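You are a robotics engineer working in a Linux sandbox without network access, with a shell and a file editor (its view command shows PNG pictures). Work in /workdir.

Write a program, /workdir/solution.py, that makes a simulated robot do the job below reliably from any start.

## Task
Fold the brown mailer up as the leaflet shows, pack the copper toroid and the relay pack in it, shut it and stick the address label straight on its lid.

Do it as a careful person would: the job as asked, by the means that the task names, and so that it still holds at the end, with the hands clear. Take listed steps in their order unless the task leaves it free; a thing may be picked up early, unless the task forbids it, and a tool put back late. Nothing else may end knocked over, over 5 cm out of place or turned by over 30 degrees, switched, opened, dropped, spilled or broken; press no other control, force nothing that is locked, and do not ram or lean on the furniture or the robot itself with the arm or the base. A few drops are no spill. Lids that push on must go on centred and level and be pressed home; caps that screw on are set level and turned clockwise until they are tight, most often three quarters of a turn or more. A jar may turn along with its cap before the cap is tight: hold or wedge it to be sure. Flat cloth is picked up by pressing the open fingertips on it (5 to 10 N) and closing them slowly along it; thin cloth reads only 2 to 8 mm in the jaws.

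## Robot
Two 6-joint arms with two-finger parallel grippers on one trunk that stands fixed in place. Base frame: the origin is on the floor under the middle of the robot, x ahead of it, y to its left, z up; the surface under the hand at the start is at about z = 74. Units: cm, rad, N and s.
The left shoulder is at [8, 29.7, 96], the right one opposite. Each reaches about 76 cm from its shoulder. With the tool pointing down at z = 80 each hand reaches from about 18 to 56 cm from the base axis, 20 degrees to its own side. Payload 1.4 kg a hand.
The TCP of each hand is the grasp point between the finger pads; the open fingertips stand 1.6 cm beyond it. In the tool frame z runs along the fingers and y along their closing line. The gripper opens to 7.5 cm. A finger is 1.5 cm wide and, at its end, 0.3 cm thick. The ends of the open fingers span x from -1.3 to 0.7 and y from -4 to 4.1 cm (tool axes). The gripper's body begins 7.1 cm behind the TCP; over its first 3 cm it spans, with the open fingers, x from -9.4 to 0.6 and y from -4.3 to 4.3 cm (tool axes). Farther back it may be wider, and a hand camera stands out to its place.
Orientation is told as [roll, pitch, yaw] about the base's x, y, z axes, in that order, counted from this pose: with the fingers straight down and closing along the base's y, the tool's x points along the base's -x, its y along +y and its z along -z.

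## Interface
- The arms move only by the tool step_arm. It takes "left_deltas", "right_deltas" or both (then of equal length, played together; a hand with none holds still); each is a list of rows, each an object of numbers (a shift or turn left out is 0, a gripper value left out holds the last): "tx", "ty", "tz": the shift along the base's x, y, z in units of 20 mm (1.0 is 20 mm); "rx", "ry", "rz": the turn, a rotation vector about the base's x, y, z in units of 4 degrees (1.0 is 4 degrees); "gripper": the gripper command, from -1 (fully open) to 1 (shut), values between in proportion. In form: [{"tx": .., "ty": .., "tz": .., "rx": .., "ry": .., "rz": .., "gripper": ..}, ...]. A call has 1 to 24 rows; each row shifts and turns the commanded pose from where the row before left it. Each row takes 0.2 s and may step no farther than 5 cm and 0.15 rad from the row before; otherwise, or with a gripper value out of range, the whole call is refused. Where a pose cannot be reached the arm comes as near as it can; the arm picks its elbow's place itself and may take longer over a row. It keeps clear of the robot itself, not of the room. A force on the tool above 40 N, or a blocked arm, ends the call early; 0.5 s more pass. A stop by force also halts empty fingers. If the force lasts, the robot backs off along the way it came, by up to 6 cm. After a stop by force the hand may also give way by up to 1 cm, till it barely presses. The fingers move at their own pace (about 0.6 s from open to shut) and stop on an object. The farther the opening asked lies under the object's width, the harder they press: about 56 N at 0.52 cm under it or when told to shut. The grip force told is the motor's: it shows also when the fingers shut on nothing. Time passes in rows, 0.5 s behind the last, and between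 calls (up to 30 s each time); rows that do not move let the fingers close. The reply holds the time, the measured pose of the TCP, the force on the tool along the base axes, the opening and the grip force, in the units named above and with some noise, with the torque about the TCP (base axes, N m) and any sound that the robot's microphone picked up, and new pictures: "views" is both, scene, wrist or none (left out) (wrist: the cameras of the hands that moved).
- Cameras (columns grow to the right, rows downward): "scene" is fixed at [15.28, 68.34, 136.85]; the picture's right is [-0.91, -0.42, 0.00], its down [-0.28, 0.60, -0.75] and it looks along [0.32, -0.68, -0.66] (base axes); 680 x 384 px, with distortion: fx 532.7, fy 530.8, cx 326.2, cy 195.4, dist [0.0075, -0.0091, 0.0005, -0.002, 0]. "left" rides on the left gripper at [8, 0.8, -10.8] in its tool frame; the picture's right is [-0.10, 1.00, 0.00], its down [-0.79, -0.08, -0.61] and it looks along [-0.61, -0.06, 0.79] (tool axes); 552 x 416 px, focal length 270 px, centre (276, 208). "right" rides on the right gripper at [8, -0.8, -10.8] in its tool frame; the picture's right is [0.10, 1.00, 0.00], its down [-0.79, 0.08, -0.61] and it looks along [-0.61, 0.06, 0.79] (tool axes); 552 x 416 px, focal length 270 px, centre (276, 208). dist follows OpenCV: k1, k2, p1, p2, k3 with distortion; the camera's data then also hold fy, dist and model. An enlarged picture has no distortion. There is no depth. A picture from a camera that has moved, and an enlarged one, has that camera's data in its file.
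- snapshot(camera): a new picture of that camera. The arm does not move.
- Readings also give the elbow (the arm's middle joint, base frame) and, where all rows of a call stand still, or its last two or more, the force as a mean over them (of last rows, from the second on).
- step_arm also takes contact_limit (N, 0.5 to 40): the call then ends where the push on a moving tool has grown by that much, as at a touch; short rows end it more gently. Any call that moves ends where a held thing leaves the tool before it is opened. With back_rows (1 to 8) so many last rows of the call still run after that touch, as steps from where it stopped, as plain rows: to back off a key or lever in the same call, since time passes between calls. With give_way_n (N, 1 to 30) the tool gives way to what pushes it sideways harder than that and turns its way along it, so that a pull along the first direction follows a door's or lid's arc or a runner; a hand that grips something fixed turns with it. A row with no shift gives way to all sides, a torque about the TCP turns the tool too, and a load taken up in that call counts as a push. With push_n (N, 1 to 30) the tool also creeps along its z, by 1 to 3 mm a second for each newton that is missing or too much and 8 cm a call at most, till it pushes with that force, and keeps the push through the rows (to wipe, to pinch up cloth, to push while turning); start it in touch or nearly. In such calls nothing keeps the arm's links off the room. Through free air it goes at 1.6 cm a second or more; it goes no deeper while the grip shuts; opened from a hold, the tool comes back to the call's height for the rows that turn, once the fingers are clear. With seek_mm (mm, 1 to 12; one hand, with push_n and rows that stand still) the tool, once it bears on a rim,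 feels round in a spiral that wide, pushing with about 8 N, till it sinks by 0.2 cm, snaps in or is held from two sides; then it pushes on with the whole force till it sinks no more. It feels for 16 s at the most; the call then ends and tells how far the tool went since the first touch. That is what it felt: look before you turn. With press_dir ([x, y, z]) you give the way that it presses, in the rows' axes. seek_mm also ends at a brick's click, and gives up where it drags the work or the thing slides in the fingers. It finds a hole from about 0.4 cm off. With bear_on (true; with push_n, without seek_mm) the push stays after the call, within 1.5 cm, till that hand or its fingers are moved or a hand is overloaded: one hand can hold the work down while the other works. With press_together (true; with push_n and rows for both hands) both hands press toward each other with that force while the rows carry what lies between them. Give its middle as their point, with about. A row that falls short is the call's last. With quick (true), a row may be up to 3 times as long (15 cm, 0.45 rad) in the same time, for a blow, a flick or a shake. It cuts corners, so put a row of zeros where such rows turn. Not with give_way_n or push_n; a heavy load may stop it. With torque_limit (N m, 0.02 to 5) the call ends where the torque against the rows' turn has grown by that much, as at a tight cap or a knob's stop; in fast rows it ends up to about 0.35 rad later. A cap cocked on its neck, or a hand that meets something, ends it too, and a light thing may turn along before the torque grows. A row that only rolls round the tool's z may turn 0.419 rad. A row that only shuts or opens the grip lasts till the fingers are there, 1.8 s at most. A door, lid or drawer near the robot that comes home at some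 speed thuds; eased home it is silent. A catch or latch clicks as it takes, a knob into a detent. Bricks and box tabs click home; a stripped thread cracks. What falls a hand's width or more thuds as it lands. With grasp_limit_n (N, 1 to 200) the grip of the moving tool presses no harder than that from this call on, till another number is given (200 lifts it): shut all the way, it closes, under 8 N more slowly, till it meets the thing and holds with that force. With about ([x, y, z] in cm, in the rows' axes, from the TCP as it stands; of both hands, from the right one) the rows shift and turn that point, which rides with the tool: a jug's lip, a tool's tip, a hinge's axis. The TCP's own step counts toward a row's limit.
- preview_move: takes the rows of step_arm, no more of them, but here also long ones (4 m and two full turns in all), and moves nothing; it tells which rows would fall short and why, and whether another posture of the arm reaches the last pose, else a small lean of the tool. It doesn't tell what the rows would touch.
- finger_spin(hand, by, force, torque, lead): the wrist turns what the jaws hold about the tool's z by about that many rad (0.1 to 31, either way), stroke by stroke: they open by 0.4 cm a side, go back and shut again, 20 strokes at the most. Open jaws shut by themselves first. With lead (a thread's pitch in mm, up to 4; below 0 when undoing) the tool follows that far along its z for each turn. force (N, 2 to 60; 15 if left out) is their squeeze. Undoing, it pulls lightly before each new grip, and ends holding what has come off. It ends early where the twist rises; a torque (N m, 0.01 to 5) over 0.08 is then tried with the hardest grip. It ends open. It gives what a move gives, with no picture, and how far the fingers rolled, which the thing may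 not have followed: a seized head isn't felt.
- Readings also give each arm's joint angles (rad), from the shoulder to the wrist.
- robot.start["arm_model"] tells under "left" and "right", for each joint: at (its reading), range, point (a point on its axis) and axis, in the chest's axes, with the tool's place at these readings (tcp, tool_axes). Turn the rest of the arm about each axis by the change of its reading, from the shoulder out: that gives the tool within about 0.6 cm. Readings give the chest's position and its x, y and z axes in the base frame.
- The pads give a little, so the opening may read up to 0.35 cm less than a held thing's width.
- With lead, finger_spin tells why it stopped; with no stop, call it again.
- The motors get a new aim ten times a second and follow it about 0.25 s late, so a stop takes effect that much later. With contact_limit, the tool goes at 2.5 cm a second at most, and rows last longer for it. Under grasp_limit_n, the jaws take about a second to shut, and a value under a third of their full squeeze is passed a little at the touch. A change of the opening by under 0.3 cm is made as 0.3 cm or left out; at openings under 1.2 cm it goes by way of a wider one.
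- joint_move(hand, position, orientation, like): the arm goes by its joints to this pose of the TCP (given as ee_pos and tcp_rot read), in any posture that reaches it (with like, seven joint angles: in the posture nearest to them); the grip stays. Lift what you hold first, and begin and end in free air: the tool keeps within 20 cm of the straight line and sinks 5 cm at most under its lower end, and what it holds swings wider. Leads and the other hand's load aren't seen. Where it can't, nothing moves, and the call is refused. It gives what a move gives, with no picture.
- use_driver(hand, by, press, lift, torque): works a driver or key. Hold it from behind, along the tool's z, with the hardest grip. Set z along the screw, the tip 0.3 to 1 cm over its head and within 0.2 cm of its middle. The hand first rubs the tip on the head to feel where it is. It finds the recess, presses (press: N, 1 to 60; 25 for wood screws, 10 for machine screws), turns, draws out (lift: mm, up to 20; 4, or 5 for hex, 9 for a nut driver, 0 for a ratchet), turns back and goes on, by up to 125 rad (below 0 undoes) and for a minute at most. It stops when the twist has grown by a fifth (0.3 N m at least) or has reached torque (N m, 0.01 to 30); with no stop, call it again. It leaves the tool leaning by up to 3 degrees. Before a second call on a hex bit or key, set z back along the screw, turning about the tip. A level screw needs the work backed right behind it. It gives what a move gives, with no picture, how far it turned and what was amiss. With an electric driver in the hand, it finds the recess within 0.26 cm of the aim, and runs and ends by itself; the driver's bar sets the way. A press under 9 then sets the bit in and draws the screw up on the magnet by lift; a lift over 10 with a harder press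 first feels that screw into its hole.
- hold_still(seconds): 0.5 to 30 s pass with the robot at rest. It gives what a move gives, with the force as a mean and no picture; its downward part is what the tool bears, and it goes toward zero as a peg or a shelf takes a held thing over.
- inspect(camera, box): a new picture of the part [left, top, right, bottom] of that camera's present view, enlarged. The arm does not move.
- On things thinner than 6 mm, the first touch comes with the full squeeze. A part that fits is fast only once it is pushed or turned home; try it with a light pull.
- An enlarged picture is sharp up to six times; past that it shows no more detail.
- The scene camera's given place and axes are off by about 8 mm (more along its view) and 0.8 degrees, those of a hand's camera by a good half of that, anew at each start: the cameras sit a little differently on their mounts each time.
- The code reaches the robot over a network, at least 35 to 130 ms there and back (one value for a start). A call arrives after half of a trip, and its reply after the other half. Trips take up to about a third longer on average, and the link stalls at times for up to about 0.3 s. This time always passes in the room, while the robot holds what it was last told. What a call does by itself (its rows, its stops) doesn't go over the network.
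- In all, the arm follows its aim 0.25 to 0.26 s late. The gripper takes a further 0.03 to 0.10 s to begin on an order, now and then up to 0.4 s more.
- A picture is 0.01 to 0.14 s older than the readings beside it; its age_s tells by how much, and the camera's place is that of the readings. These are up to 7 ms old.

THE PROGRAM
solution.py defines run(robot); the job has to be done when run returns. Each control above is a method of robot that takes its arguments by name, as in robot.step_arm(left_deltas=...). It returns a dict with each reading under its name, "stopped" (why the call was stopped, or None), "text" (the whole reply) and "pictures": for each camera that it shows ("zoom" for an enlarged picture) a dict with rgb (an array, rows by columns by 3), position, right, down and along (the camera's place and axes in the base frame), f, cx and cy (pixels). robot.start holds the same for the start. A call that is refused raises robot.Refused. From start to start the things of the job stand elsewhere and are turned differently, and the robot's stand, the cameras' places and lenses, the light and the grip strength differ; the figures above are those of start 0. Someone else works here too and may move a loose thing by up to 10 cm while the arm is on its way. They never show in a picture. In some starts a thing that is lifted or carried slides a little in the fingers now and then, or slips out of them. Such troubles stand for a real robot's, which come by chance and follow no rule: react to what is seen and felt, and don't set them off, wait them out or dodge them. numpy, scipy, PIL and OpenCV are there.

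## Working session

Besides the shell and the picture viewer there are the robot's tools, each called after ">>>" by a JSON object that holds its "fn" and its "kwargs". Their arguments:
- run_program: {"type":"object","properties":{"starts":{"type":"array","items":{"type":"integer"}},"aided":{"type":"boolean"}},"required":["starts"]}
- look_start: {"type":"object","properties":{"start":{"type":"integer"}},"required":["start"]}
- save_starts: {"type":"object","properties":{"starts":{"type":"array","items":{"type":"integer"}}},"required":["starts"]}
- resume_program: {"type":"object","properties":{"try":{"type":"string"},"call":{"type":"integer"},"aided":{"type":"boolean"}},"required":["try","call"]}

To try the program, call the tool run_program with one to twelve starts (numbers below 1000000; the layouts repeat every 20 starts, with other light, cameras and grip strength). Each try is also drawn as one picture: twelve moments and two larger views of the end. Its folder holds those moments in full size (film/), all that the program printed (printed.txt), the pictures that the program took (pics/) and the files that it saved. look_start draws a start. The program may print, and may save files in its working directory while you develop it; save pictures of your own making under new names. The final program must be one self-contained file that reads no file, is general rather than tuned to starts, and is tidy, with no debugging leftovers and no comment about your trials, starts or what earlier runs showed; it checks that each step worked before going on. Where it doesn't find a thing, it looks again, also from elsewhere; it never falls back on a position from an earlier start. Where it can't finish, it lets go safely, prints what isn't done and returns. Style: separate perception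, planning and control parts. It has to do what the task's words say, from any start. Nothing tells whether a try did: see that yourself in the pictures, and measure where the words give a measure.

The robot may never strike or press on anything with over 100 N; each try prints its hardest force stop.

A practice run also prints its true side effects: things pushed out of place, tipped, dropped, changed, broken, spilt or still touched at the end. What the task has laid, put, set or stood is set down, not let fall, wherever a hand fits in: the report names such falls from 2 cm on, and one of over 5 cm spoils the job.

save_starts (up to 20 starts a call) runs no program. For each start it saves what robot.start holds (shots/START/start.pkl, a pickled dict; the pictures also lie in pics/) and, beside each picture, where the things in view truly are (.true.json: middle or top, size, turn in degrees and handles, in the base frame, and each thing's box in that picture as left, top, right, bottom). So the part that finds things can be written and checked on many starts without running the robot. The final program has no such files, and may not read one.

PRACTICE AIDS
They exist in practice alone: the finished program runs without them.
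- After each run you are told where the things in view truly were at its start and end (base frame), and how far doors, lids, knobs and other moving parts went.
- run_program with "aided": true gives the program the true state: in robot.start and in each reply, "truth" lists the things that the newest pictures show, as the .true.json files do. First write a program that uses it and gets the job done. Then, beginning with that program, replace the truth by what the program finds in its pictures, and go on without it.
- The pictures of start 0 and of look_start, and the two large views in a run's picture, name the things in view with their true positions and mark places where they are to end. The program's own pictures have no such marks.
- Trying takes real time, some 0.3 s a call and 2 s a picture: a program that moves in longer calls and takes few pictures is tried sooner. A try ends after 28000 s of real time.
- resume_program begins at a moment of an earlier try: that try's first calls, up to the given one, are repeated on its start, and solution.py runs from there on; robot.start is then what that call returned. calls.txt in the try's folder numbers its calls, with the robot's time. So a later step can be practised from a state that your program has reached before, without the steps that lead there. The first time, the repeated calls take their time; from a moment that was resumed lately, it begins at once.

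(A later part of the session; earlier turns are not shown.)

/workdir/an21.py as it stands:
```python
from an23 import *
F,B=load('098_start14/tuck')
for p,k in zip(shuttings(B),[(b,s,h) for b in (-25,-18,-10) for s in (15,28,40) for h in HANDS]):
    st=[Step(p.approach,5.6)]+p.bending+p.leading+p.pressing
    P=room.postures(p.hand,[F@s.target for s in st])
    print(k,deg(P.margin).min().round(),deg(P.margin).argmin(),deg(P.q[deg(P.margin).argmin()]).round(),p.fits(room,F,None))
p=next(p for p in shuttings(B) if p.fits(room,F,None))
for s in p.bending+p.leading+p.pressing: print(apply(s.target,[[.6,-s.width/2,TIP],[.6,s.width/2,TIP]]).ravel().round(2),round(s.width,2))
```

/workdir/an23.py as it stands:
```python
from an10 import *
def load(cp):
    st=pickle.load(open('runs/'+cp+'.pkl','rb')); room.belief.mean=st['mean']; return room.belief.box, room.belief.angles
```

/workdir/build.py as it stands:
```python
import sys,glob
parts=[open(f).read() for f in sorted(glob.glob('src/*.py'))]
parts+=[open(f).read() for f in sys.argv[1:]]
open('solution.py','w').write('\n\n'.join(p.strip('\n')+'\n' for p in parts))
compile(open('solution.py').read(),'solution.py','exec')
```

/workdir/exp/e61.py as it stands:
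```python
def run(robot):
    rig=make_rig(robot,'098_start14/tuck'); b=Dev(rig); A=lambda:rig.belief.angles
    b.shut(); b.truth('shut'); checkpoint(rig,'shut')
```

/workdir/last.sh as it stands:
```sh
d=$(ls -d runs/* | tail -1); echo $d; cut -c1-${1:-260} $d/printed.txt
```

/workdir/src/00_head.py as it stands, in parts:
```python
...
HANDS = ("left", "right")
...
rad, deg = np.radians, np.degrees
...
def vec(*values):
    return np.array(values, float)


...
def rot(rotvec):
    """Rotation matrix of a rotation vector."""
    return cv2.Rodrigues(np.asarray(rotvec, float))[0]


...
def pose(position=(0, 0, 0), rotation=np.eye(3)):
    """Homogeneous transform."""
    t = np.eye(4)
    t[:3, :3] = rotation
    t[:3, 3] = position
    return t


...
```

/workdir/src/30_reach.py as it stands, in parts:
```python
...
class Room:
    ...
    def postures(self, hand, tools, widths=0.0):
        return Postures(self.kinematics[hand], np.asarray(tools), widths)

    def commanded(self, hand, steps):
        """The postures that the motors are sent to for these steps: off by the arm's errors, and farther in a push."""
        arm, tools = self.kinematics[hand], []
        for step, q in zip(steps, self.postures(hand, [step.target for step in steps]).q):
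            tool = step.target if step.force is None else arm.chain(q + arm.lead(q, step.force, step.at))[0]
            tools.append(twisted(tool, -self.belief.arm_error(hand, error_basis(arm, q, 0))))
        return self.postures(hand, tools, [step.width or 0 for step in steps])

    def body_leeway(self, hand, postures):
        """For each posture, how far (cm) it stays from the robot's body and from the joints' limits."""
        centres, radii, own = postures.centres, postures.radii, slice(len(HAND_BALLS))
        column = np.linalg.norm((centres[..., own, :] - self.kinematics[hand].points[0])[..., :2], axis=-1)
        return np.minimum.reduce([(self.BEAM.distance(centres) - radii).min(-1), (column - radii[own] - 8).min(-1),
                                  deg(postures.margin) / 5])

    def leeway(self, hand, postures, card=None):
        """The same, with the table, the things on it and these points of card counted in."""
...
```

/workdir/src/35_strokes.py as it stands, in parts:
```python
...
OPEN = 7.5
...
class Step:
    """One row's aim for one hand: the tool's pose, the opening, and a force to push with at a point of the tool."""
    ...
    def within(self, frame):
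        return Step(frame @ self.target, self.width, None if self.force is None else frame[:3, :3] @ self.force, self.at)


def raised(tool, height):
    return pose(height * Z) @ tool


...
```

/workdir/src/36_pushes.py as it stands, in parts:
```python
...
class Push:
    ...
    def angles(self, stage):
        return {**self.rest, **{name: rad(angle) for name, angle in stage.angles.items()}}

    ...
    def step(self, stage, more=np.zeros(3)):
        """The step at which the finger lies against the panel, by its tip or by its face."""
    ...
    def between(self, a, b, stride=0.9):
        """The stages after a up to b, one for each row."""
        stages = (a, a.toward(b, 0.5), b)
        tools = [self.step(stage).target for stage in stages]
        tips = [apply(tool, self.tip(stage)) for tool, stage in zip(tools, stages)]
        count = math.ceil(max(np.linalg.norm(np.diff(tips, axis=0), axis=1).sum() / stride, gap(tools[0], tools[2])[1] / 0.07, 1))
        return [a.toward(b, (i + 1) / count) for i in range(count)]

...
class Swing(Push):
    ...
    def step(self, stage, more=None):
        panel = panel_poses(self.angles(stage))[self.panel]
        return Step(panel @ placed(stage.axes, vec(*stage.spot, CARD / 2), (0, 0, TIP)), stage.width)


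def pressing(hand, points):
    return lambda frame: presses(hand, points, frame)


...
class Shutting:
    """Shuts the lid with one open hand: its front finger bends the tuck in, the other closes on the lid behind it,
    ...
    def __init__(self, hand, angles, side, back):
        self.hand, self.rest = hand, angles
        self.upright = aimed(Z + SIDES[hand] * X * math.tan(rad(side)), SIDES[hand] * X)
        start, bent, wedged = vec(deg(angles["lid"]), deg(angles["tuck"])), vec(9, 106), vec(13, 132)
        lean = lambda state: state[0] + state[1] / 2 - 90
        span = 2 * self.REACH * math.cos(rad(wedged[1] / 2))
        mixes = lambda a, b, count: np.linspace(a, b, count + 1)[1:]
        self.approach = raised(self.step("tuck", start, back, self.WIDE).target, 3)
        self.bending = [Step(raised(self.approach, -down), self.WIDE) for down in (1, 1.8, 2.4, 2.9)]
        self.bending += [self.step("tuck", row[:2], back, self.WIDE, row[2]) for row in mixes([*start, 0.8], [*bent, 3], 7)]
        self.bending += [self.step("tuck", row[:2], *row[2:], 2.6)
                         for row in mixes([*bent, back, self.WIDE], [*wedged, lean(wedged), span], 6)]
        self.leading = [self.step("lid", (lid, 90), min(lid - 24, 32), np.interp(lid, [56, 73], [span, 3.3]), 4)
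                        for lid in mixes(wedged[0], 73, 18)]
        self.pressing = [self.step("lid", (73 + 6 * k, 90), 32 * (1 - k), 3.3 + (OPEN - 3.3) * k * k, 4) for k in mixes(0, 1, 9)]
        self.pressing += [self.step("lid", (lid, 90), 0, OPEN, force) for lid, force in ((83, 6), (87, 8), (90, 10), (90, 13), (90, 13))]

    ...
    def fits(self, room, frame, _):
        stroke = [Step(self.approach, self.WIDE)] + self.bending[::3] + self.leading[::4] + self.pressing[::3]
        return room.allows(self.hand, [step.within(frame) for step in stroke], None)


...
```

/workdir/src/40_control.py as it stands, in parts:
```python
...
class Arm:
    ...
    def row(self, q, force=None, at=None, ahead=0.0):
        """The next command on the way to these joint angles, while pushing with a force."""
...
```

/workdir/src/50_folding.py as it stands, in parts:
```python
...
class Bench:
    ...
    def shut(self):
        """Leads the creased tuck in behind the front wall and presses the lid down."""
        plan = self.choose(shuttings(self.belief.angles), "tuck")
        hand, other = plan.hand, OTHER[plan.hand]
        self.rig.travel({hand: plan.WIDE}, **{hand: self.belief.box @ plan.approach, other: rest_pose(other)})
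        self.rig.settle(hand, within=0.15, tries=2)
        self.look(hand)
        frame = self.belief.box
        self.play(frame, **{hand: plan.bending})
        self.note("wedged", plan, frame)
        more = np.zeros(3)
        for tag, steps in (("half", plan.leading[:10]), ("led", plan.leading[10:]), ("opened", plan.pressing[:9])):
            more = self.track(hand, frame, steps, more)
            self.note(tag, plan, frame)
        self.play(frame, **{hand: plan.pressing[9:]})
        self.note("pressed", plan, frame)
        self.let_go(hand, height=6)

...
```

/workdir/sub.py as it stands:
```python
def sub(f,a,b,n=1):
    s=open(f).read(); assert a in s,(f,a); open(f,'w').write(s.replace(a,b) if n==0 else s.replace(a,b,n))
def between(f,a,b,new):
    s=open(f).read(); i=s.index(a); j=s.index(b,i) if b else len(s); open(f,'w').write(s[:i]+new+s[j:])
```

>>> {"fn": "resume_program", "kwargs": {"try": "098_start14", "call": 397, "aided": true}}

```text
start 14: the program ran to its end; ended at 720 s after 20 calls; force stops 0; side effects: none; picture: runs/103_start14/film.png
truly, at the start (base frame, cm): brown mailer middle [38.2, 2.4, 74.1], turned -85.0 degrees; copper toroid middle [48.5, 26.3, 74.8], turned 20.0 degrees; brown mailer inside top [38.6, 2.4, 74.3], turned -85.0 degrees; relay pack middle [32.5, 27.2, 74.8], turned -124.0 degrees; address label middle [57.9, -29.0, 81.6], turned -109.0 degrees; brown mailer left wall top middle [36.9, 17.1, 74.1], turned to -0.0 degrees (shut 90.0, open 0.0); brown mailer left inner wall middle [36.7, 20.1, 74.1], turned to -0.0 degrees (shut 90.0, open 0.0); brown mailer left outer wall middle [37.2, 14.0, 74.1], turned to -0.0 degrees (shut 90.0, open 0.0); brown mailer right front ear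 middle [32.0, -8.7, 74.1], turned to -0.0 degrees (shut 90.0, open 0.0); brown mailer left front ear middle [30.2, 12.1, 74.1], turned to -0.0 degrees (shut 90.0, open 0.0); brown mailer front wall middle [31.0, 1.7, 74.1], turned to 0.0 degrees (shut 90.0, open 0.0); brown mailer left back ear middle [44.5, 13.4, 74.1], turned to 0.0 degrees (shut 90.0, open 0.0); brown mailer right outer wall middle [39.3, -9.2, 74.1], turned to -0.0 degrees (shut 90.0, open 0.0); brown mailer right wall top middle [39.5, -12.4, 74.1], turned to -0.0 degrees (shut 90.0, open 0.0); brown mailer right inner wall middle [39.8, -15.4, 74.1], turned to -0.0 degrees (shut 90.0, open 0.0); brown mailer left lid wing middle [51.8, 13.3, 74.1], turned to 0.0 degrees (shut 90.0, open 0.0)
truly, at the end (base frame, cm): brown mailer middle [34.3, -3.7, 74.1], turned -93.0 degrees; copper toroid middle [48.5, 26.3, 74.8], turned 20.0 degrees; brown mailer inside top [34.7, -3.7, 74.3], turned -93.0 degrees; relay pack middle [32.5, 27.2, 74.8], turned -124.0 degrees; address label middle [57.9, -29.0, 81.6], turned -109.0 degrees; brown mailer tuck flap middle [34.6, -3.7, 88.0], turned to 86.2 degrees (shut 90.0, open 0.0); brown mailer lid middle [37.9, -3.9, 84.0], turned to 11.7 degrees (shut 90.0, open 0.0); brown mailer left lid wing middle [36.3, 4.0, 83.6], turned to 88.7 degrees (shut 90.0, open 0.0); brown mailer right lid wing middle [35.6, -11.5, 83.6], turned to 87.9 degrees (shut 90.0, open 0.0); brown mailer left wall top middle [34.7, 4.8, 79.8], turned to 82.1 degrees (shut 90.0, open 0.0); brown mailer back wall middle [38.8, -3.9, 77.0], turned to 90.4 degrees (shut 90.0, open 0.0); brown mailer front wall middle [29.7, -3.5, 76.9], turned to 89.4 degrees (shut 90.0, open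 0.0); brown mailer right wall top middle [33.9, -12.2, 79.8], turned to 80.7 degrees (shut 90.0, open 0.0); brown mailer left inner wall middle [34.7, 4.4, 77.1], turned to 97.1 degrees (shut 90.0, open 0.0); brown mailer left outer wall middle [34.7, 5.1, 77.0], turned to 89.5 degrees (shut 90.0, open 0.0); brown mailer left back ear middle [37.3, 4.7, 76.8], turned to 89.4 degrees (shut 90.0, open 0.0)
truly, parts that move: brown mailer left wall top turns from 90 (shut) to 0 (open) degrees: -0 at the start, -0 to 82.1 on the way, 82.1 at the end; brown mailer left inner wall turns from 90 (shut) to 0 (open) degrees: -0 at the start, -0 to 97.1 on the way, 97.1 at the end; brown mailer left outer wall turns from 90 (shut) to 0 (open) degrees: -0 at the start, -0 to 89.5 on the way, 89.5 at the end; brown mailer right front ear turns from 90 (shut) to 0 (open) degrees: -0 at the start, -0 to 89.4 on the way, 89.4 at the end; brown mailer left front ear turns from 90 (shut) to 0 (open) degrees: -0 at the start, -0 to 89.4 on the way, 89.4 at the end; brown mailer front wall turns from 90 (shut) to 0 (open) degrees: 0 at the start, 0 to 89.4 on the way, 89.4 at the end; brown mailer left back ear turns from 90 (shut) to 0 (open) degrees: 0 at the start, 0 to 89.4 on the way, 89.4 at the end; brown mailer right outer wall turns from 90 (shut) to 0 (open) degrees: -0 at the start, -0 to 89.6 on the way, 89.6 at the end
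1 look n 75 box 38.81 -3.10 -98.1 true [39.0, -3.1, 74.1] -98.0 0 back=89/88 front=89/88 li=97/97 lo=89/88 lt=82/81 lg=88/89 lid=-1/0 rfe=89/89 ri=98/98 rg=88/88 tuck=60/59 t 700.8
     lag [ 0.15 -0.24 -0.02] tip [-0.64  2.49 11.5 ] w 2.78 1.6 clicks 0
2 wedged [38.7, -3.1, 74.1] -98.0 0 bw=90 fw=89 liw=97 llw=88 lwt=82 lid=5 riw=98 rlw=88 row=89 rwt=80 tf=138
     track [-0.16 -0.5   0.1 ] [0. 0. 0.]
     track [0.07 0.02 0.27] [-0.19 -0.6   0.13]
     lag [0.11 0.02 0.26] tip [-0.55 -0.39  8.89] w 2.81 2.8 clicks 0
3 half [36.9, -2.8, 74.1] -98.0 0 bw=91 fw=89 liw=97 llw=88 lwt=82 lid=19 riw=98 rlw=88 row=89 rwt=80 tf=149
     track [ 0.03 -0.19 -0.35] [-0.19 -0.6   0.13]
     lag [-0.   -0.19 -0.17] tip [-0.52 -1.54  7.14] w 4.03 48.0 clicks 0
4 led [36.3, -2.7, 74.2] -97.0 0 bw=91 fw=89 liw=97 llw=88 lwt=82 lid=28 riw=98 rlw=88 row=89 rwt=80 tf=127
     track [ 0.47 -2.01 -1.49] [-0.19 -0.6   0.13]
     track [ 0.34 -1.7  -1.34] [ 0.38 -3.01 -1.66]
     track [ 0.32 -1.27 -1.3 ] [ 0.79 -5.06 -3.27]
     lag [ 0.44 -1.16 -1.09] tip [-0.83 -2.78  8.34] w 7.51 1.2 clicks 0
5 opened [36.0, -2.9, 74.3] -93.0 3 bw=90 fw=89 liw=97 llw=88 low=89 lwt=82 lid=7 riw=98 rlw=87 rwt=80 tf=96
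     lag [ 0.49 -2.88 -1.34] tip [-0.91 -1.24  7.62] w 7.51 1.2 clicks 0
6 pressed [36.3, -2.9, 75.7] -93.0 20 bw=90 fw=89 lfe=89 liw=97 llw=88 low=89 lwt=82 lid=30 rlw=87 rwt=80 tf=96
7 shut [34.3, -3.7, 74.1] -93.0 0 bw=90 fw=89 liw=97 llw=88 low=89 lwt=82 lid=11 riw=98 rlw=87 rwt=80 tf=86
CHECKPOINT shut call 417
```

```bash
cd /workdir && ./last.sh 240
```

```text
runs/103_start14
1 look n 75 box 38.81 -3.10 -98.1 true [39.0, -3.1, 74.1] -98.0 0 back=89/88 front=89/88 li=97/97 lo=89/88 lt=82/81 lg=88/89 lid=-1/0 rfe=89/89 ri=98/98 rg=88/88 tuck=60/59 t 700.8
     lag [ 0.15 -0.24 -0.02] tip [-0.64  2.49 11.5 ] w 2.78 1.6 clicks 0
2 wedged [38.7, -3.1, 74.1] -98.0 0 bw=90 fw=89 liw=97 llw=88 lwt=82 lid=5 riw=98 rlw=88 row=89 rwt=80 tf=138
     track [-0.16 -0.5   0.1 ] [0. 0. 0.]
     track [0.07 0.02 0.27] [-0.19 -0.6   0.13]
     lag [0.11 0.02 0.26] tip [-0.55 -0.39  8.89] w 2.81 2.8 clicks 0
3 half [36.9, -2.8, 74.1] -98.0 0 bw=91 fw=89 liw=97 llw=88 lwt=82 lid=19 riw=98 rlw=88 row=89 rwt=80 tf=149
     track [ 0.03 -0.19 -0.35] [-0.19 -0.6   0.13]
     lag [-0.   -0.19 -0.17] tip [-0.52 -1.54  7.14] w 4.03 48.0 clicks 0
4 led [36.3, -2.7, 74.2] -97.0 0 bw=91 fw=89 liw=97 llw=88 lwt=82 lid=28 riw=98 rlw=88 row=89 rwt=80 tf=127
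     track [ 0.47 -2.01 -1.49] [-0.19 -0.6   0.13]
     track [ 0.34 -1.7  -1.34] [ 0.38 -3.01 -1.66]
     track [ 0.32 -1.27 -1.3 ] [ 0.79 -5.06 -3.27]
     lag [ 0.44 -1.16 -1.09] tip [-0.83 -2.78  8.34] w 7.51 1.2 clicks 0
5 opened [36.0, -2.9, 74.3] -93.0 3 bw=90 fw=89 liw=97 llw=88 low=89 lwt=82 lid=7 riw=98 rlw=87 rwt=80 tf=96
     lag [ 0.49 -2.88 -1.34] tip [-0.91 -1.24  7.62] w 7.51 1.2 clicks 0
6 pressed [36.3, -2.9, 75.7] -93.0 20 bw=90 fw=89 lfe=89 liw=97 llw=88 low=89 lwt=82 lid=30 rlw=87 rwt=80 tf=96
7 shut [34.3, -3.7, 74.1] -93.0 0 bw=90 fw=89 liw=97 llw=88 low=89 lwt=82 lid=11 riw=98 rlw=87 rwt=80 tf=86
CHECKPOINT shut call 417
```

```bash
cd /workdir
python3 - <<'E'
from sub import *
between('src/36_pushes.py','        start, bent, wedged = vec(','        self.pressing = [','''        start, bent = vec(deg(angles["lid"]), deg(angles["tuck"])), vec(10, 102)
        wedge = lambda lid, tuck: (lid + tuck / 2 - 90, 2 * self.REACH * math.cos(rad(tuck / 2)))
        mixes = lambda a, b, count: np.linspace(a, b, count + 1)[1:]
        self.approach = raised(self.step("tuck", start, back, self.WIDE).target, 3)
        self.bending = [Step(raised(self.approach, -down), self.WIDE) for down in (1, 1.8, 2.4, 2.9)]
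        self.bending += [self.step("tuck", row[:2], back, self.WIDE, row[2]) for row in mixes([*start, 0.8], [*bent, 3], 7)]
        self.bending += [self.step("tuck", row[:2], *row[2:], 3) for row in mixes([*bent, back, self.WIDE], [20, 106, *wedge(20, 106)], 5)]
        course = np.vstack([mixes([20, 106], [40, 110], 6), mixes([40, 110], [56, 126], 6)])
        self.leading = [self.step("lid", state, *wedge(*state), 3) for state in course]
        self.leading += [self.step("lid", (lid, 90), 31, 3.3, 3.5) for lid in mixes(56, 73, 5)]
''')
between('src/50_folding.py','        for tag, steps in (("half"','            more = self.track','''        for tag, steps in (("third", plan.leading[:6]), ("half", plan.leading[6:12]), ("led", plan.leading[12:]), ("opened", plan.pressing[:9])):
''')
E
python3 build.py exp/dev.py exp/skills.py exp/e61.py
```

```text
(no output)
```

>>> {"fn": "resume_program", "kwargs": {"try": "098_start14", "call": 397, "aided": true}}

```text
start 14: the program ran to its end; ended at 725 s after 26 calls; force stops 0; side effects: order flap is still touched; picture: runs/104_start14/film.png
truly, at the start (base frame, cm): brown mailer middle [38.2, 2.4, 74.1], turned -85.0 degrees; copper toroid middle [48.5, 26.3, 74.8], turned 20.0 degrees; brown mailer inside top [38.6, 2.4, 74.3], turned -85.0 degrees; relay pack middle [32.5, 27.2, 74.8], turned -124.0 degrees; address label middle [57.9, -29.0, 81.6], turned -109.0 degrees; brown mailer left wall top middle [36.9, 17.1, 74.1], turned to -0.0 degrees (shut 90.0, open 0.0); brown mailer left inner wall middle [36.7, 20.1, 74.1], turned to -0.0 degrees (shut 90.0, open 0.0); brown mailer left outer wall middle [37.2, 14.0, 74.1], turned to -0.0 degrees (shut 90.0, open 0.0);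 brown mailer right front ear middle [32.0, -8.7, 74.1], turned to -0.0 degrees (shut 90.0, open 0.0); brown mailer left front ear middle [30.2, 12.1, 74.1], turned to -0.0 degrees (shut 90.0, open 0.0); brown mailer front wall middle [31.0, 1.7, 74.1], turned to 0.0 degrees (shut 90.0, open 0.0); brown mailer left back ear middle [44.5, 13.4, 74.1], turned to 0.0 degrees (shut 90.0, open 0.0); brown mailer right outer wall middle [39.3, -9.2, 74.1], turned to -0.0 degrees (shut 90.0, open 0.0); brown mailer right wall top middle [39.5, -12.4, 74.1], turned to -0.0 degrees (shut 90.0, open 0.0); brown mailer right inner wall middle [39.8, -15.4, 74.1], turned to -0.0 degrees (shut 90.0, open 0.0); brown mailer left lid wing middle [51.8, 13.3, 74.1], turned to 0.0 degrees (shut 90.0, open 0.0)
truly, at the end (base frame, cm): brown mailer middle [34.0, -3.4, 74.1], turned -90.0 degrees; copper toroid middle [48.5, 26.3, 74.8], turned 20.0 degrees; brown mailer inside top [34.4, -3.4, 74.3], turned -90.0 degrees; relay pack middle [32.5, 27.2, 74.8], turned -124.0 degrees; address label middle [57.9, -29.0, 81.6], turned -109.0 degrees; brown mailer tuck flap middle [33.9, -3.4, 88.0], turned to 81.3 degrees (shut 90.0, open 0.0); brown mailer lid middle [37.4, -3.4, 84.0], turned to 13.5 degrees (shut 90.0, open 0.0); brown mailer left lid wing middle [35.5, 4.3, 83.5], turned to 88.6 degrees (shut 90.0, open 0.0); brown mailer right lid wing middle [35.4, -11.2, 83.5], turned to 87.9 degrees (shut 90.0, open 0.0); brown mailer left wall top middle [34.0, 5.1, 79.8], turned to 82.1 degrees (shut 90.0, open 0.0); brown mailer back wall middle [38.5, -3.5, 77.0], turned to 90.6 degrees (shut 90.0, open 0.0); brown mailer front wall middle [29.4, -3.4, 76.9], turned to 89.5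 degrees (shut 90.0, open 0.0); brown mailer right wall top middle [33.9, -12.0, 79.8], turned to 80.6 degrees (shut 90.0, open 0.0); brown mailer left inner wall middle [34.0, 4.7, 77.1], turned to 97.1 degrees (shut 90.0, open 0.0); brown mailer left outer wall middle [34.0, 5.4, 77.0], turned to 89.5 degrees (shut 90.0, open 0.0); brown mailer left back ear middle [36.5, 5.1, 76.8], turned to 89.4 degrees (shut 90.0, open 0.0)
truly, parts that move: brown mailer left wall top turns from 90 (shut) to 0 (open) degrees: -0 at the start, -0 to 82.1 on the way, 82.1 at the end; brown mailer left inner wall turns from 90 (shut) to 0 (open) degrees: -0 at the start, -0 to 97.1 on the way, 97.1 at the end; brown mailer left outer wall turns from 90 (shut) to 0 (open) degrees: -0 at the start, -0 to 89.5 on the way, 89.5 at the end; brown mailer right front ear turns from 90 (shut) to 0 (open) degrees: -0 at the start, -0 to 89.4 on the way, 89.4 at the end; brown mailer left front ear turns from 90 (shut) to 0 (open) degrees: -0 at the start, -0 to 89.4 on the way, 89.4 at the end; brown mailer front wall turns from 90 (shut) to 0 (open) degrees: 0 at the start, 0 to 89.5 on the way, 89.5 at the end; brown mailer left back ear turns from 90 (shut) to 0 (open) degrees: 0 at the start, 0 to 89.4 on the way, 89.4 at the end; brown mailer right outer wall turns from 90 (shut) to 0 (open) degrees: -0 at the start, -0 to 89.6 on the way, 89.6 at the end
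1 look n 74 box 38.80 -3.09 -98.0 true [39.0, -3.1, 74.1] -98.0 0 back=89/88 front=89/88 li=97/97 lo=89/88 lt=82/81 lg=88/89 lid=-1/0 rfe=89/89 ri=98/98 rg=88/88 tuck=60/59 t 699.9
     lag [ 0.17 -0.33  0.07] tip [-0.51  1.56 11.63] w 4.32 1.3 clicks 0
2 wedged [39.0, -3.2, 74.1] -98.0 0 bw=91 fw=89 liw=97 llw=88 lwt=82 lid=11 riw=98 rlw=88 row=89 rwt=80 tf=114
     track [ 0.05 -0.69 -0.09] [0. 0. 0.]
     track [-0.07  0.03  0.17] [ 0.06 -0.83 -0.11]
     lag [-0.02  0.03  0.18] tip [-0.42 -0.57  9.77] w 4.06 2.8 clicks 0
3 third [36.5, -2.9, 74.1] -99.0 0 bw=91 fw=89 liw=97 llw=88 lwt=82 lid=4 rbe=89 riw=98 rlw=88 rwt=80 tf=130
   [407] stopped in row 7 (right hand): the held thing left the tool; the commanded pose is now the measured one
stopped: stopped in row 7 (right hand): the held thing left the tool; the commanded pose is now the measured one
     track [-0.27  0.67  0.71] [ 0.06 -0.83 -0.11]
     track [-0.31  0.38  0.58] [-0.26 -0.02  0.75]
     track [-0.31  0.21  0.44] [-0.63  0.44  1.45]
     lag [-0.31  0.21  0.43] tip [-0.15 -1.28  7.82] w 3.33 4.0 clicks 0
4 half [35.5, -2.9, 74.2] -95.0 0 bw=91 fw=89 liw=97 llw=88 lwt=82 lid=21 riw=98 rlw=87 row=89 rwt=80 tf=143
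     track [ 0.1  -0.81 -0.86] [-1.    0.69  1.97]
     track [ 0.2  -0.59 -0.72] [-0.88 -0.28  0.94]
     track [ 0.2  -0.46 -0.61] [-0.64 -0.99  0.07]
     lag [ 0.22 -0.48 -0.58] tip [-0.68 -1.28  7.43] w 3.36 5.6 clicks 0
5 led [36.4, -2.4, 74.4] -95.0 1 bw=91 fw=89 liw=97 llw=88 lwt=82 lid=29 riw=98 rlw=87 row=89 rwt=80 tf=140
     track [ 0.77 -1.11 -1.51] [-0.4  -1.54 -0.67]
     track [ 0.59 -0.9  -1.31] [ 0.52 -2.87 -2.48]
     track [ 0.51 -0.85 -1.27] [ 1.23 -3.95 -4.05]
     lag [ 0.52 -0.83 -1.09] tip [-0.97 -3.21  8.34] w 7.51 0.6 clicks 0
6 opened [35.4, -2.6, 74.5] -90.0 5 bw=90 fw=89 liw=97 llw=88 low=89 lwt=82 lid=11 riw=98 rlw=87 rwt=80 tf=94
     lag [ 0.79 -2.08 -1.45] tip [-1.16 -1.98  7.72] w 7.51 1.2 clicks 0
7 pressed [35.7, -2.6, 75.6] -90.0 19 bw=90 fw=89 lfe=89 liw=97 llw=88 low=89 lwt=82 lid=30 rlw=87 rwt=80 tf=94
8 shut [34.0, -3.4, 74.1] -90.0 0 bw=90 fw=89 liw=97 llw=88 low=89 lwt=82 lid=13 riw=98 rlw=87 rwt=80 tf=81
CHECKPOINT shut call 423
```

```bash
cd /workdir && ./last.sh 240
```

```text
runs/104_start14
1 look n 74 box 38.80 -3.09 -98.0 true [39.0, -3.1, 74.1] -98.0 0 back=89/88 front=89/88 li=97/97 lo=89/88 lt=82/81 lg=88/89 lid=-1/0 rfe=89/89 ri=98/98 rg=88/88 tuck=60/59 t 699.9
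     lag [ 0.17 -0.33  0.07] tip [-0.51  1.56 11.63] w 4.32 1.3 clicks 0
2 wedged [39.0, -3.2, 74.1] -98.0 0 bw=91 fw=89 liw=97 llw=88 lwt=82 lid=11 riw=98 rlw=88 row=89 rwt=80 tf=114
     track [ 0.05 -0.69 -0.09] [0. 0. 0.]
     track [-0.07  0.03  0.17] [ 0.06 -0.83 -0.11]
     lag [-0.02  0.03  0.18] tip [-0.42 -0.57  9.77] w 4.06 2.8 clicks 0
3 third [36.5, -2.9, 74.1] -99.0 0 bw=91 fw=89 liw=97 llw=88 lwt=82 lid=4 rbe=89 riw=98 rlw=88 rwt=80 tf=130
   [407] stopped in row 7 (right hand): the held thing left the tool; the commanded pose is now the measured one
stopped: stopped in row 7 (right hand): the held thing left the tool; the commanded pose is now the measured one
     track [-0.27  0.67  0.71] [ 0.06 -0.83 -0.11]
     track [-0.31  0.38  0.58] [-0.26 -0.02  0.75]
     track [-0.31  0.21  0.44] [-0.63  0.44  1.45]
     lag [-0.31  0.21  0.43] tip [-0.15 -1.28  7.82] w 3.33 4.0 clicks 0
4 half [35.5, -2.9, 74.2] -95.0 0 bw=91 fw=89 liw=97 llw=88 lwt=82 lid=21 riw=98 rlw=87 row=89 rwt=80 tf=143
     track [ 0.1  -0.81 -0.86] [-1.    0.69  1.97]
     track [ 0.2  -0.59 -0.72] [-0.88 -0.28  0.94]
     track [ 0.2  -0.46 -0.61] [-0.64 -0.99  0.07]
     lag [ 0.22 -0.48 -0.58] tip [-0.68 -1.28  7.43] w 3.36 5.6 clicks 0
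5 led [36.4, -2.4, 74.4] -95.0 1 bw=91 fw=89 liw=97 llw=88 lwt=82 lid=29 riw=98 rlw=87 row=89 rwt=80 tf=140
     track [ 0.77 -1.11 -1.51] [-0.4  -1.54 -0.67]
     track [ 0.59 -0.9  -1.31] [ 0.52 -2.87 -2.48]
     track [ 0.51 -0.85 -1.27] [ 1.23 -3.95 -4.05]
     lag [ 0.52 -0.83 -1.09] tip [-0.97 -3.21  8.34] w 7.51 0.6 clicks 0
6 opened [35.4, -2.6, 74.5] -90.0 5 bw=90 fw=89 liw=97 llw=88 low=89 lwt=82 lid=11 riw=98 rlw=87 rwt=80 tf=94
     lag [ 0.79 -2.08 -1.45] tip [-1.16 -1.98  7.72] w 7.51 1.2 clicks 0
7 pressed [35.7, -2.6, 75.6] -90.0 19 bw=90 fw=89 lfe=89 liw=97 llw=88 low=89 lwt=82 lid=30 rlw=87 rwt=80 tf=94
8 shut [34.0, -3.4, 74.1] -90.0 0 bw=90 fw=89 liw=97 llw=88 low=89 lwt=82 lid=13 riw=98 rlw=87 rwt=80 tf=81
CHECKPOINT shut call 423
```

```bash
cd /workdir
python3 - <<'E'
from sub import *
between('src/36_pushes.py','        self.bending += [self.step("tuck", row[:2], *row[2:], 3)','        self.pressing += [','''        self.bending += [self.step("tuck", row[:2], *row[2:], 3) for row in mixes([*bent, back, self.WIDE], [11, 132, *wedge(11, 132)], 5)]
        self.bending += [self.step("lid", (11, 90), *wedge(11, tuck), 2.5) for tuck in (142, 152, 162, 172, 180, 180)]
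        self.leading = [self.step("lid", (lid, 90), lid - 3, 0, 4.5) for lid in mixes(11, 70, 14)]
        self.pressing = [self.step("lid", (70 + 8 * k, 90), 67 * (1 - k), 0.6 + 3 * k + 3.9 * k ** 3, 4) for k in mixes(0, 1, 13)]
''')
between('src/50_folding.py','        for tag, steps in (("third"','            more = self.track','''        for tag, steps in (("half", plan.leading[:7]), ("led", plan.leading[7:]), ("opened", plan.pressing[:13])):
''')
sub('src/50_folding.py','plan.pressing[9:]','plan.pressing[13:]')
E
python3 an21.py | cut -c1-100 | awk 'NR<=18 && /True/ || NR>18'; python3 build.py exp/dev.py exp/skills.py exp/e61.py
```

```text
(-25, 40, 'right') 3.0 36 [ 53.  41. 152. -85. 108. -69.] True
(-18, 40, 'right') 3.0 36 [ 53.  41. 152. -85. 108. -69.] True
(-10, 28, 'right') 11.0 0 [ 28.  41.  58.  71.  62. -48.] True
(-10, 40, 'right') 3.0 36 [ 53.  41. 152. -85. 108. -69.] True
[ 0.   7.  16.   0.   1.9 18.4] 5.6
[ 0.   7.  15.2  0.   1.9 17.6] 5.6
[ 0.   7.  14.6  0.   1.9 17. ] 5.6
[ 0.   7.  14.1  0.   1.9 16.5] 5.6
[ 0.   6.5 13.6  0.   1.5 15.9] 5.6
[ 0.   6.1 13.1  0.   1.1 15.5] 5.6
[ 0.   5.8 12.7  0.   0.7 15.1] 5.6
[ 0.   5.5 12.2  0.   0.5 14.6] 5.6
[ 0.   5.3 11.7  0.   0.2 14.1] 5.6
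[ 0.   5.2 11.2  0.   0.1 13.6] 5.6
[ 0.   5.  10.7  0.  -0.  13.1] 5.6
[ 0.   4.8 10.8  0.   0.1 12.7] 5.07
[ 0.   4.5 10.8  0.   0.2 12.4] 4.53
[ 0.   4.2 10.8  0.   0.5 12.1] 4.0
[ 0.   4.  10.8  0.   0.7 11.8] 3.46
[ 0.   3.8 10.8  0.   0.9 11.5] 2.93
[ 0.   3.9 10.7  0.   1.6 11.1] 2.34
[ 0.   3.9 10.7  0.   2.2 10.8] 1.74
[ 0.   3.9 10.7  0.   2.8 10.7] 1.13
[ 0.   3.9 10.7  0.   3.4 10.7] 0.5
[ 0.   3.9 10.7  0.   3.9 10.7] 0.0
[ 0.   3.9 10.7  0.   3.9 10.7] 0.0
[ 0.   3.5 10.7  0.   3.5 10.7] 0
[ 0.   3.2 10.6  0.   3.2 10.6] 0
[ 0.   2.8 10.4  0.   2.8 10.4] 0
[ 0.   2.5 10.3  0.   2.5 10.3] 0
[ 0.   2.1 10.1  0.   2.1 10.1] 0
[0.  1.8 9.9 0.  1.8 9.9] 0
[0.  1.5 9.7 0.  1.5 9.7] 0
[0.  1.2 9.5 0.  1.2 9.5] 0
[0.  1.  9.2 0.  1.  9.2] 0
[0.  0.7 8.9 0.  0.7 8.9] 0
[0.  0.5 8.6 0.  0.5 8.6] 0
[0.  0.3 8.3 0.  0.3 8.3] 0
[0.  0.1 8.  0.  0.1 8. ] 0
[ 0.  -0.1  7.6  0.  -0.1  7.6] 0
[ 0.  -0.1  7.6  0.  -0.5  6.8] 0.83
[ 0.  -0.1  7.5  0.  -0.7  6.6] 1.08
[ 0.  -0.1  7.5  0.  -0.9  6.4] 1.34
[ 0.  -0.1  7.4  0.  -1.3  6.2] 1.64
[ 0.  -0.1  7.4  0.  -1.6  6.1] 1.98
[ 0.  -0.2  7.3  0.  -2.1  5.9] 2.37
[ 0.  -0.2  7.3  0.  -2.6  5.8] 2.82
[ 0.  -0.2  7.2  0.  -3.2  5.8] 3.36
[ 0.  -0.2  7.2  0.  -3.9  5.8] 3.97
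[ 0.  -0.2  7.1  0.  -4.7  5.9] 4.68
[ 0.  -0.2  7.   0.  -5.7  6.1] 5.5
[ 0.  -0.3  7.   0.  -6.7  6.4] 6.44
[ 0.  -0.3  7.   0.  -7.8  7. ] 7.5
[ 0.  -0.4  6.5  0.  -7.9  6.5] 7.5
[ 0.  -0.4  6.2  0.  -7.9  6.2] 7.5
[ 0.  -0.4  5.9  0.  -7.9  5.9] 7.5
[ 0.  -0.4  5.9  0.  -7.9  5.9] 7.5
[ 0.  -0.4  5.9  0.  -7.9  5.9] 7.5
```

```bash
cd /workdir && python3 - <<'E'
from sub import *
between('src/36_pushes.py','        self.pressing = [self.step("lid", (70','        self.pressing += [','''        self.pressing = [self.step("lid", (lid, 90), lean, 0.6 + self.REACH * math.sin(rad(lid - lean)), 4)
                         for lid, lean in mixes([70, 67], [76, 0], 11)]
        self.pressing += [self.step("lid", (77, 90), 0, width, 4) for width in (5.3, 6.4)]
''')
sub('src/36_pushes.py','(lid, 90), 0, OPEN, force)','(lid, 90), 0, 6.4, force)')
E
python3 build.py exp/dev.py exp/skills.py exp/e61.py
```

```text
(no output)
```

>>> {"fn": "resume_program", "kwargs": {"try": "098_start14", "call": 397, "aided": true}}

```text
start 14: the program crashed; ended at 713 s after 12 calls; force stops 0; side effects: order lid is still touched; order flap is still touched; picture: runs/105_start14/film.png
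truly, at the start (base frame, cm): brown mailer middle [38.2, 2.4, 74.1], turned -85.0 degrees; copper toroid middle [48.5, 26.3, 74.8], turned 20.0 degrees; brown mailer inside top [38.6, 2.4, 74.3], turned -85.0 degrees; relay pack middle [32.5, 27.2, 74.8], turned -124.0 degrees; address label middle [57.9, -29.0, 81.6], turned -109.0 degrees; brown mailer left wall top middle [36.9, 17.1, 74.1], turned to -0.0 degrees (shut 90.0, open 0.0); brown mailer left inner wall middle [36.7, 20.1, 74.1], turned to -0.0 degrees (shut 90.0, open 0.0); brown mailer left outer wall middle [37.2, 14.0, 74.1], turned to -0.0 degrees (shut 90.0, open 0.0); brown mailer right front ear middle [32.0, -8.7, 74.1], turned to -0.0 degrees (shut 90.0, open 0.0); brown mailer left front ear middle [30.2, 12.1, 74.1], turned to -0.0 degrees (shut 90.0, open 0.0); brown mailer front wall middle [31.0, 1.7, 74.1], turned to 0.0 degrees (shut 90.0, open 0.0); brown mailer left back ear middle [44.5, 13.4, 74.1], turned to 0.0 degrees (shut 90.0, open 0.0); brown mailer right outer wall middle [39.3, -9.2, 74.1], turned to -0.0 degrees (shut 90.0, open 0.0); brown mailer right wall top middle [39.5, -12.4, 74.1], turned to -0.0 degrees (shut 90.0, open 0.0); brown mailer right inner wall middle [39.8, -15.4, 74.1], turned to -0.0 degrees (shut 90.0, open 0.0); brown mailer left lid wing middle [51.8, 13.3, 74.1], turned to 0.0 degrees (shut 90.0, open 0.0)
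truly, at the end (base frame, cm): brown mailer middle [40.1, -2.9, 74.7], turned -99.0 degrees; copper toroid middle [48.5, 26.3, 74.8], turned 20.0 degrees; brown mailer inside top [40.5, -3.0, 74.8], turned -99.0 degrees; relay pack middle [32.5, 27.2, 74.8], turned -124.0 degrees; address label middle [57.9, -29.0, 81.6], turned -109.0 degrees; brown mailer tuck flap middle [37.8, -2.6, 82.5], turned to 172.0 degrees (shut 90.0, open 0.0); brown mailer lid middle [39.7, -2.9, 82.2], turned to 62.7 degrees (shut 90.0, open 0.0); brown mailer front wall middle [35.3, -2.2, 76.9], turned to 89.4 degrees (shut 90.0, open 0.0); brown mailer right lid wing middle [37.9, -10.5, 80.3], turned to 88.2 degrees (shut 90.0, open 0.0); brown mailer back wall middle [44.2, -3.6, 77.9], turned to 91.4 degrees (shut 90.0, open 0.0); brown mailer left lid wing middle [40.3, 4.9, 80.3], turned to 88.7 degrees (shut 90.0, open 0.0); brown mailer right wall top middle [38.2, -11.3, 80.3], turned to 80.8 degrees (shut 90.0, open 0.0); brown mailer left wall top middle [40.8, 5.6, 80.3], turned to 82.1 degrees (shut 90.0, open 0.0); brown mailer right inner wall middle [38.5, -10.9, 77.6], turned to 98.4 degrees (shut 90.0, open 0.0); brown mailer right front ear middle [35.9, -10.9, 77.0], turned to 89.4 degrees (shut 90.0, open 0.0); brown mailer left inner wall middle [41.0, 5.2, 77.6], turned to 97.1 degrees (shut 90.0, open 0.0)
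truly, parts that move: brown mailer left wall top turns from 90 (shut) to 0 (open) degrees: -0 at the start, -0 to 82.1 on the way, 82.1 at the end; brown mailer left inner wall turns from 90 (shut) to 0 (open) degrees: -0 at the start, -0 to 97.1 on the way, 97.1 at the end; brown mailer left outer wall turns from 90 (shut) to 0 (open) degrees: -0 at the start, -0 to 89.5 on the way, 89.5 at the end; brown mailer right front ear turns from 90 (shut) to 0 (open) degrees: -0 at the start, -0 to 89.4 on the way, 89.4 at the end; brown mailer left front ear turns from 90 (shut) to 0 (open) degrees: -0 at the start, -0 to -0 on the way, -0 at the end; brown mailer front wall turns from 90 (shut) to 0 (open) degrees: 0 at the start, 0 to 89.4 on the way, 89.4 at the end; brown mailer left back ear turns from 90 (shut) to 0 (open) degrees: 0 at the start, 0 to 0 on the way, 0 at the end; brown mailer right outer wall turns from 90 (shut) to 0 (open) degrees: -0 at the start, -0 to 89.6 on the way, 89.6 at the end
1 look n 65 box 38.80 -3.10 -98.0 true [39.0, -3.1, 74.1] -98.0 0 back=89/88 front=89/88 li=97/97 lo=89/88 lt=82/81 lg=88/89 lid=-1/0 rfe=89/89 ri=98/98 rg=88/88 tuck=60/59 t 701.0
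     lag [0.17 0.41 0.36] tip [-0.51  3.58 10.79] w 0.7 23.8 clicks 0
2 wedged [39.3, -3.1, 74.1] -99.0 0 bw=90 fw=89 liw=97 llw=88 lwt=82 lid=10 riw=98 rlw=88 row=89 rwt=80 tf=172
     track [-0.26  0.2   0.45] [0. 0. 0.]
     track [-0.21  0.18  0.45] [-0.32  0.24  0.53]
     track [-0.19  0.17  0.44] [-0.57  0.46  1.07]
     lag [-0.17  0.16  0.39] tip [-0.28  1.11  9.57] w 0.7 24.1 clicks 0
3 half [39.3, -3.3, 74.2] -99.0 0 bw=91 fw=89 liw=97 llw=88 lwt=82 lid=37 riw=98 rlw=88 row=89 rwt=80 tf=172
   [409] right hand out of reach, approached as far as the arm can: row 8 (row 8: the arm would meet the robot's body; short by 1.3 cm and 0.052 rad)
Traceback (most recent call last):
  File "solution.py", line 1950, in run
    b.shut(); b.truth('shut'); checkpoint(rig,'shut')
    ~~~~~~^^
  File "solution.py", line 1746, in shut
    more = self.track(hand, frame, steps, more)
  File "solution.py", line 1726, in track
    self.play(frame, **{hand: [Step(step.target, step.width, step.force + more, step.at) for step in steps]})
    ~~~~~~~~~^^^^^^^^^^^^^^^^^^^^^^^^^^^^^^^^^^^^^^^^^^^^^^^^^^^^^^^^^^^^^^^^^^^^^^^^^^^^^^^^^^^^^^^^^^^^^^^^
  File "solution.py", line 1488, in play
    self.rig.play({hand: [step.within(frame) for step in path] for hand, path in paths.items()}, **options or {})
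    ~~~~~~~~~~~~~^^^^^^^^^^^^^^^^^^^^^^^^^^^^^^^^^^^^^^^^^^^^^^^^^^^^^^^^^^^^^^^^^^^^^^^^^^^^^^^^^^^^^^^^^^^^^^^^
  File "solution.py", line 1421, in play
    played = self.send({hand: self.arms[hand].rows([path[min(i, len(path) - 1)] for i in part])
  File "solution.py", line 1404, in send
    raise Trouble("a move fell short")
<run_path>.Trouble: a move fell short
```

```bash
cd /workdir && ./last.sh 240
```

```text
runs/105_start14
1 look n 65 box 38.80 -3.10 -98.0 true [39.0, -3.1, 74.1] -98.0 0 back=89/88 front=89/88 li=97/97 lo=89/88 lt=82/81 lg=88/89 lid=-1/0 rfe=89/89 ri=98/98 rg=88/88 tuck=60/59 t 701.0
     lag [0.17 0.41 0.36] tip [-0.51  3.58 10.79] w 0.7 23.8 clicks 0
2 wedged [39.3, -3.1, 74.1] -99.0 0 bw=90 fw=89 liw=97 llw=88 lwt=82 lid=10 riw=98 rlw=88 row=89 rwt=80 tf=172
     track [-0.26  0.2   0.45] [0. 0. 0.]
     track [-0.21  0.18  0.45] [-0.32  0.24  0.53]
     track [-0.19  0.17  0.44] [-0.57  0.46  1.07]
     lag [-0.17  0.16  0.39] tip [-0.28  1.11  9.57] w 0.7 24.1 clicks 0
3 half [39.3, -3.3, 74.2] -99.0 0 bw=91 fw=89 liw=97 llw=88 lwt=82 lid=37 riw=98 rlw=88 row=89 rwt=80 tf=172
   [409] right hand out of reach, approached as far as the arm can: row 8 (row 8: the arm would meet the robot's body; short by 1.3 cm and 0.052 rad)
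Traceback (most recent call last):
  File "solution.py", line 1950, in run
    b.shut(); b.truth('shut'); checkpoint(rig,'shut')
    ~~~~~~^^
  File "solution.py", line 1746, in shut
    more = self.track(hand, frame, steps, more)
  File "solution.py", line 1726, in track
    self.play(frame, **{hand: [Step(step.target, step.width, step.force + more, step.at) for step in steps]})
    ~~~~~~~~~^^^^^^^^^^^^^^^^^^^^^^^^^^^^^^^^^^^^^^^^^^^^^^^^^^^^^^^^^^^^^^^^^^^^^^^^^^^^^^^^^^^^^^^^^^^^^^^^
  File "solution.py", line 1488, in play
    self.rig.play({hand: [step.within(frame) for step in path] for hand, path in paths.items()}, **options or {})
    ~~~~~~~~~~~~~^^^^^^^^^^^^^^^^^^^^^^^^^^^^^^^^^^^^^^^^^^^^^^^^^^^^^^^^^^^^^^^^^^^^^^^^^^^^^^^^^^^^^^^^^^^^^^^^
  File "solution.py", line 1421, in play
    played = self.send({hand: self.arms[hand].rows([path[min(i, len(path) - 1)] for i in part])
  File "solution.py", line 1404, in send
    raise Trouble("a move fell short")
<run_path>.Trouble: a move fell short
```

```bash
cd /workdir && python3 - <<'E'
from sub import *
sub('src/36_pushes.py','self.bending[::3] + self.leading[::4] + self.pressing[::3]','self.bending[::3] + self.leading[::-3] + self.pressing[::2]')
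E
cat > an21.py <<'E'
from an23 import *
F,B=load('098_start14/tuck')
for x,yaw in ((39,-98),(41,-98),(39,-90),(41,-90),(41,-80),(39,-110)):
  F=pose((x,-3,74),rot(Z*rad(yaw))); print(x,yaw)
  for h in HANDS:
   for b in (-20,-10):
    o=[]
    for s in (28,40,48,56):
        p=Shutting(h,B,s,b)
        st=[Step(p.approach,5.6)]+p.bending+p.leading+p.pressing
        P=room.postures(p.hand,[F@s.target for s in st]); L=room.leeway(h,P); C=room.body_leeway(h,room.commanded(h,[s.within(F) for s in st]))
        o.append('%d: %.1f@%d %.1f@%d'%(s,L.min(),L.argmin(),C.min(),C.argmin()))
    print('  ',h,b,' | '.join(o))
E
python3 an21.py
```

```text
39 -98
   left -20 28: -6.6@0 -6.6@0 | 40: -6.6@0 -6.6@0 | 48: -5.0@0 -3.3@0 | 56: -0.2@36 0.3@36
   left -10 28: -6.6@0 -6.6@0 | 40: -1.8@0 -1.2@0 | 48: 0.6@36 -0.2@36 | 56: -0.2@36 0.3@36
   right -20 28: -2.2@0 -1.6@0 | 40: 0.1@36 -0.1@36 | 48: -1.0@36 -1.0@36 | 56: -2.5@36 -1.7@36
   right -10 28: 1.3@36 0.9@36 | 40: 0.1@36 -0.1@36 | 48: -1.0@36 -1.0@36 | 56: -2.5@36 -1.7@36
41 -98
   left -20 28: -6.6@0 -6.6@0 | 40: -6.6@0 -6.6@0 | 48: -6.6@0 -6.6@0 | 56: -3.5@0 -2.3@0
   left -10 28: -6.6@0 -6.6@0 | 40: -6.6@0 -6.6@0 | 48: -1.3@0 -0.7@0 | 56: 0.6@36 1.5@36
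   right -20 28: -6.6@0 -6.6@0 | 40: 0.6@36 0.1@36 | 48: -0.4@36 -0.4@36 | 56: -1.7@36 -0.7@36
   right -10 28: -0.2@0 0.2@0 | 40: 0.6@36 0.1@36 | 48: -0.4@36 -0.4@36 | 56: -1.7@36 -0.7@36
39 -90
   left -20 28: -6.6@0 -6.6@0 | 40: -3.7@0 -2.7@0 | 48: -0.1@36 -0.9@36 | 56: -0.5@36 -1.0@36
   left -10 28: -6.6@0 -5.2@0 | 40: 0.3@36 -0.4@36 | 48: -0.1@36 -0.9@36 | 56: -0.5@36 -1.0@36
   right -20 28: -6.6@0 -6.6@0 | 40: -0.1@36 -0.2@36 | 48: -1.3@36 -0.8@36 | 56: -2.3@36 -1.3@36
   right -10 28: 0.2@0 0.5@0 | 40: -0.1@36 -0.2@36 | 48: -1.3@36 -0.8@36 | 56: -2.3@36 -1.3@36
41 -90
   left -20 28: -6.6@0 -6.6@0 | 40: -6.6@0 -6.6@0 | 48: -1.8@0 -1.1@0 | 56: 0.2@36 0.5@36
   left -10 28: -6.6@0 -6.6@0 | 40: -1.0@0 -0.5@0 | 48: 1.1@36 0.1@36 | 56: 0.2@36 0.5@36
   right -20 28: -6.6@0 -6.6@0 | 40: -3.8@0 -3.1@0 | 48: -0.6@36 0.1@36 | 56: -1.4@36 -0.4@36
   right -10 28: -3.2@0 -2.5@0 | 40: 0.6@36 0.3@36 | 48: -0.6@36 0.1@36 | 56: -1.4@36 -0.4@36
41 -80
   left -20 28: -6.6@0 -6.6@0 | 40: -0.7@0 -0.2@0 | 48: 0.4@36 -0.5@36 | 56: 0.2@36 -0.8@36
   left -10 28: -5.5@0 -3.8@0 | 40: 0.9@36 0.1@36 | 48: 0.4@36 -0.5@36 | 56: 0.2@36 -0.8@36
   right -20 28: -6.6@0 -6.6@0 | 40: -6.6@0 -6.6@0 | 48: -6.6@0 -6.6@0 | 56: -3.1@0 -2.5@0
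   right -10 28: -6.6@0 -6.6@0 | 40: -2.4@0 -1.9@0 | 48: -0.0@36 0.5@0 | 56: -0.2@36 0.7@36
39 -110
   left -20 28: -6.6@0 -6.6@0 | 40: -6.6@0 -6.6@0 | 48: -6.6@0 -6.6@0 | 56: -6.6@0 -6.6@0
   left -10 28: -6.6@0 -6.6@0 | 40: -6.6@0 -6.6@0 | 48: -6.6@0 -6.6@0 | 56: -3.3@0 -2.2@0
   right -20 28: 1.6@36 1.0@36 | 40: 0.4@36 0.2@36 | 48: -0.6@36 -0.8@36 | 56: -1.8@36 -1.9@36
   right -10 28: 1.6@36 1.0@36 | 40: 0.4@36 0.2@36 | 48: -0.6@36 -0.8@36 | 56: -1.8@36 -1.9@36
```

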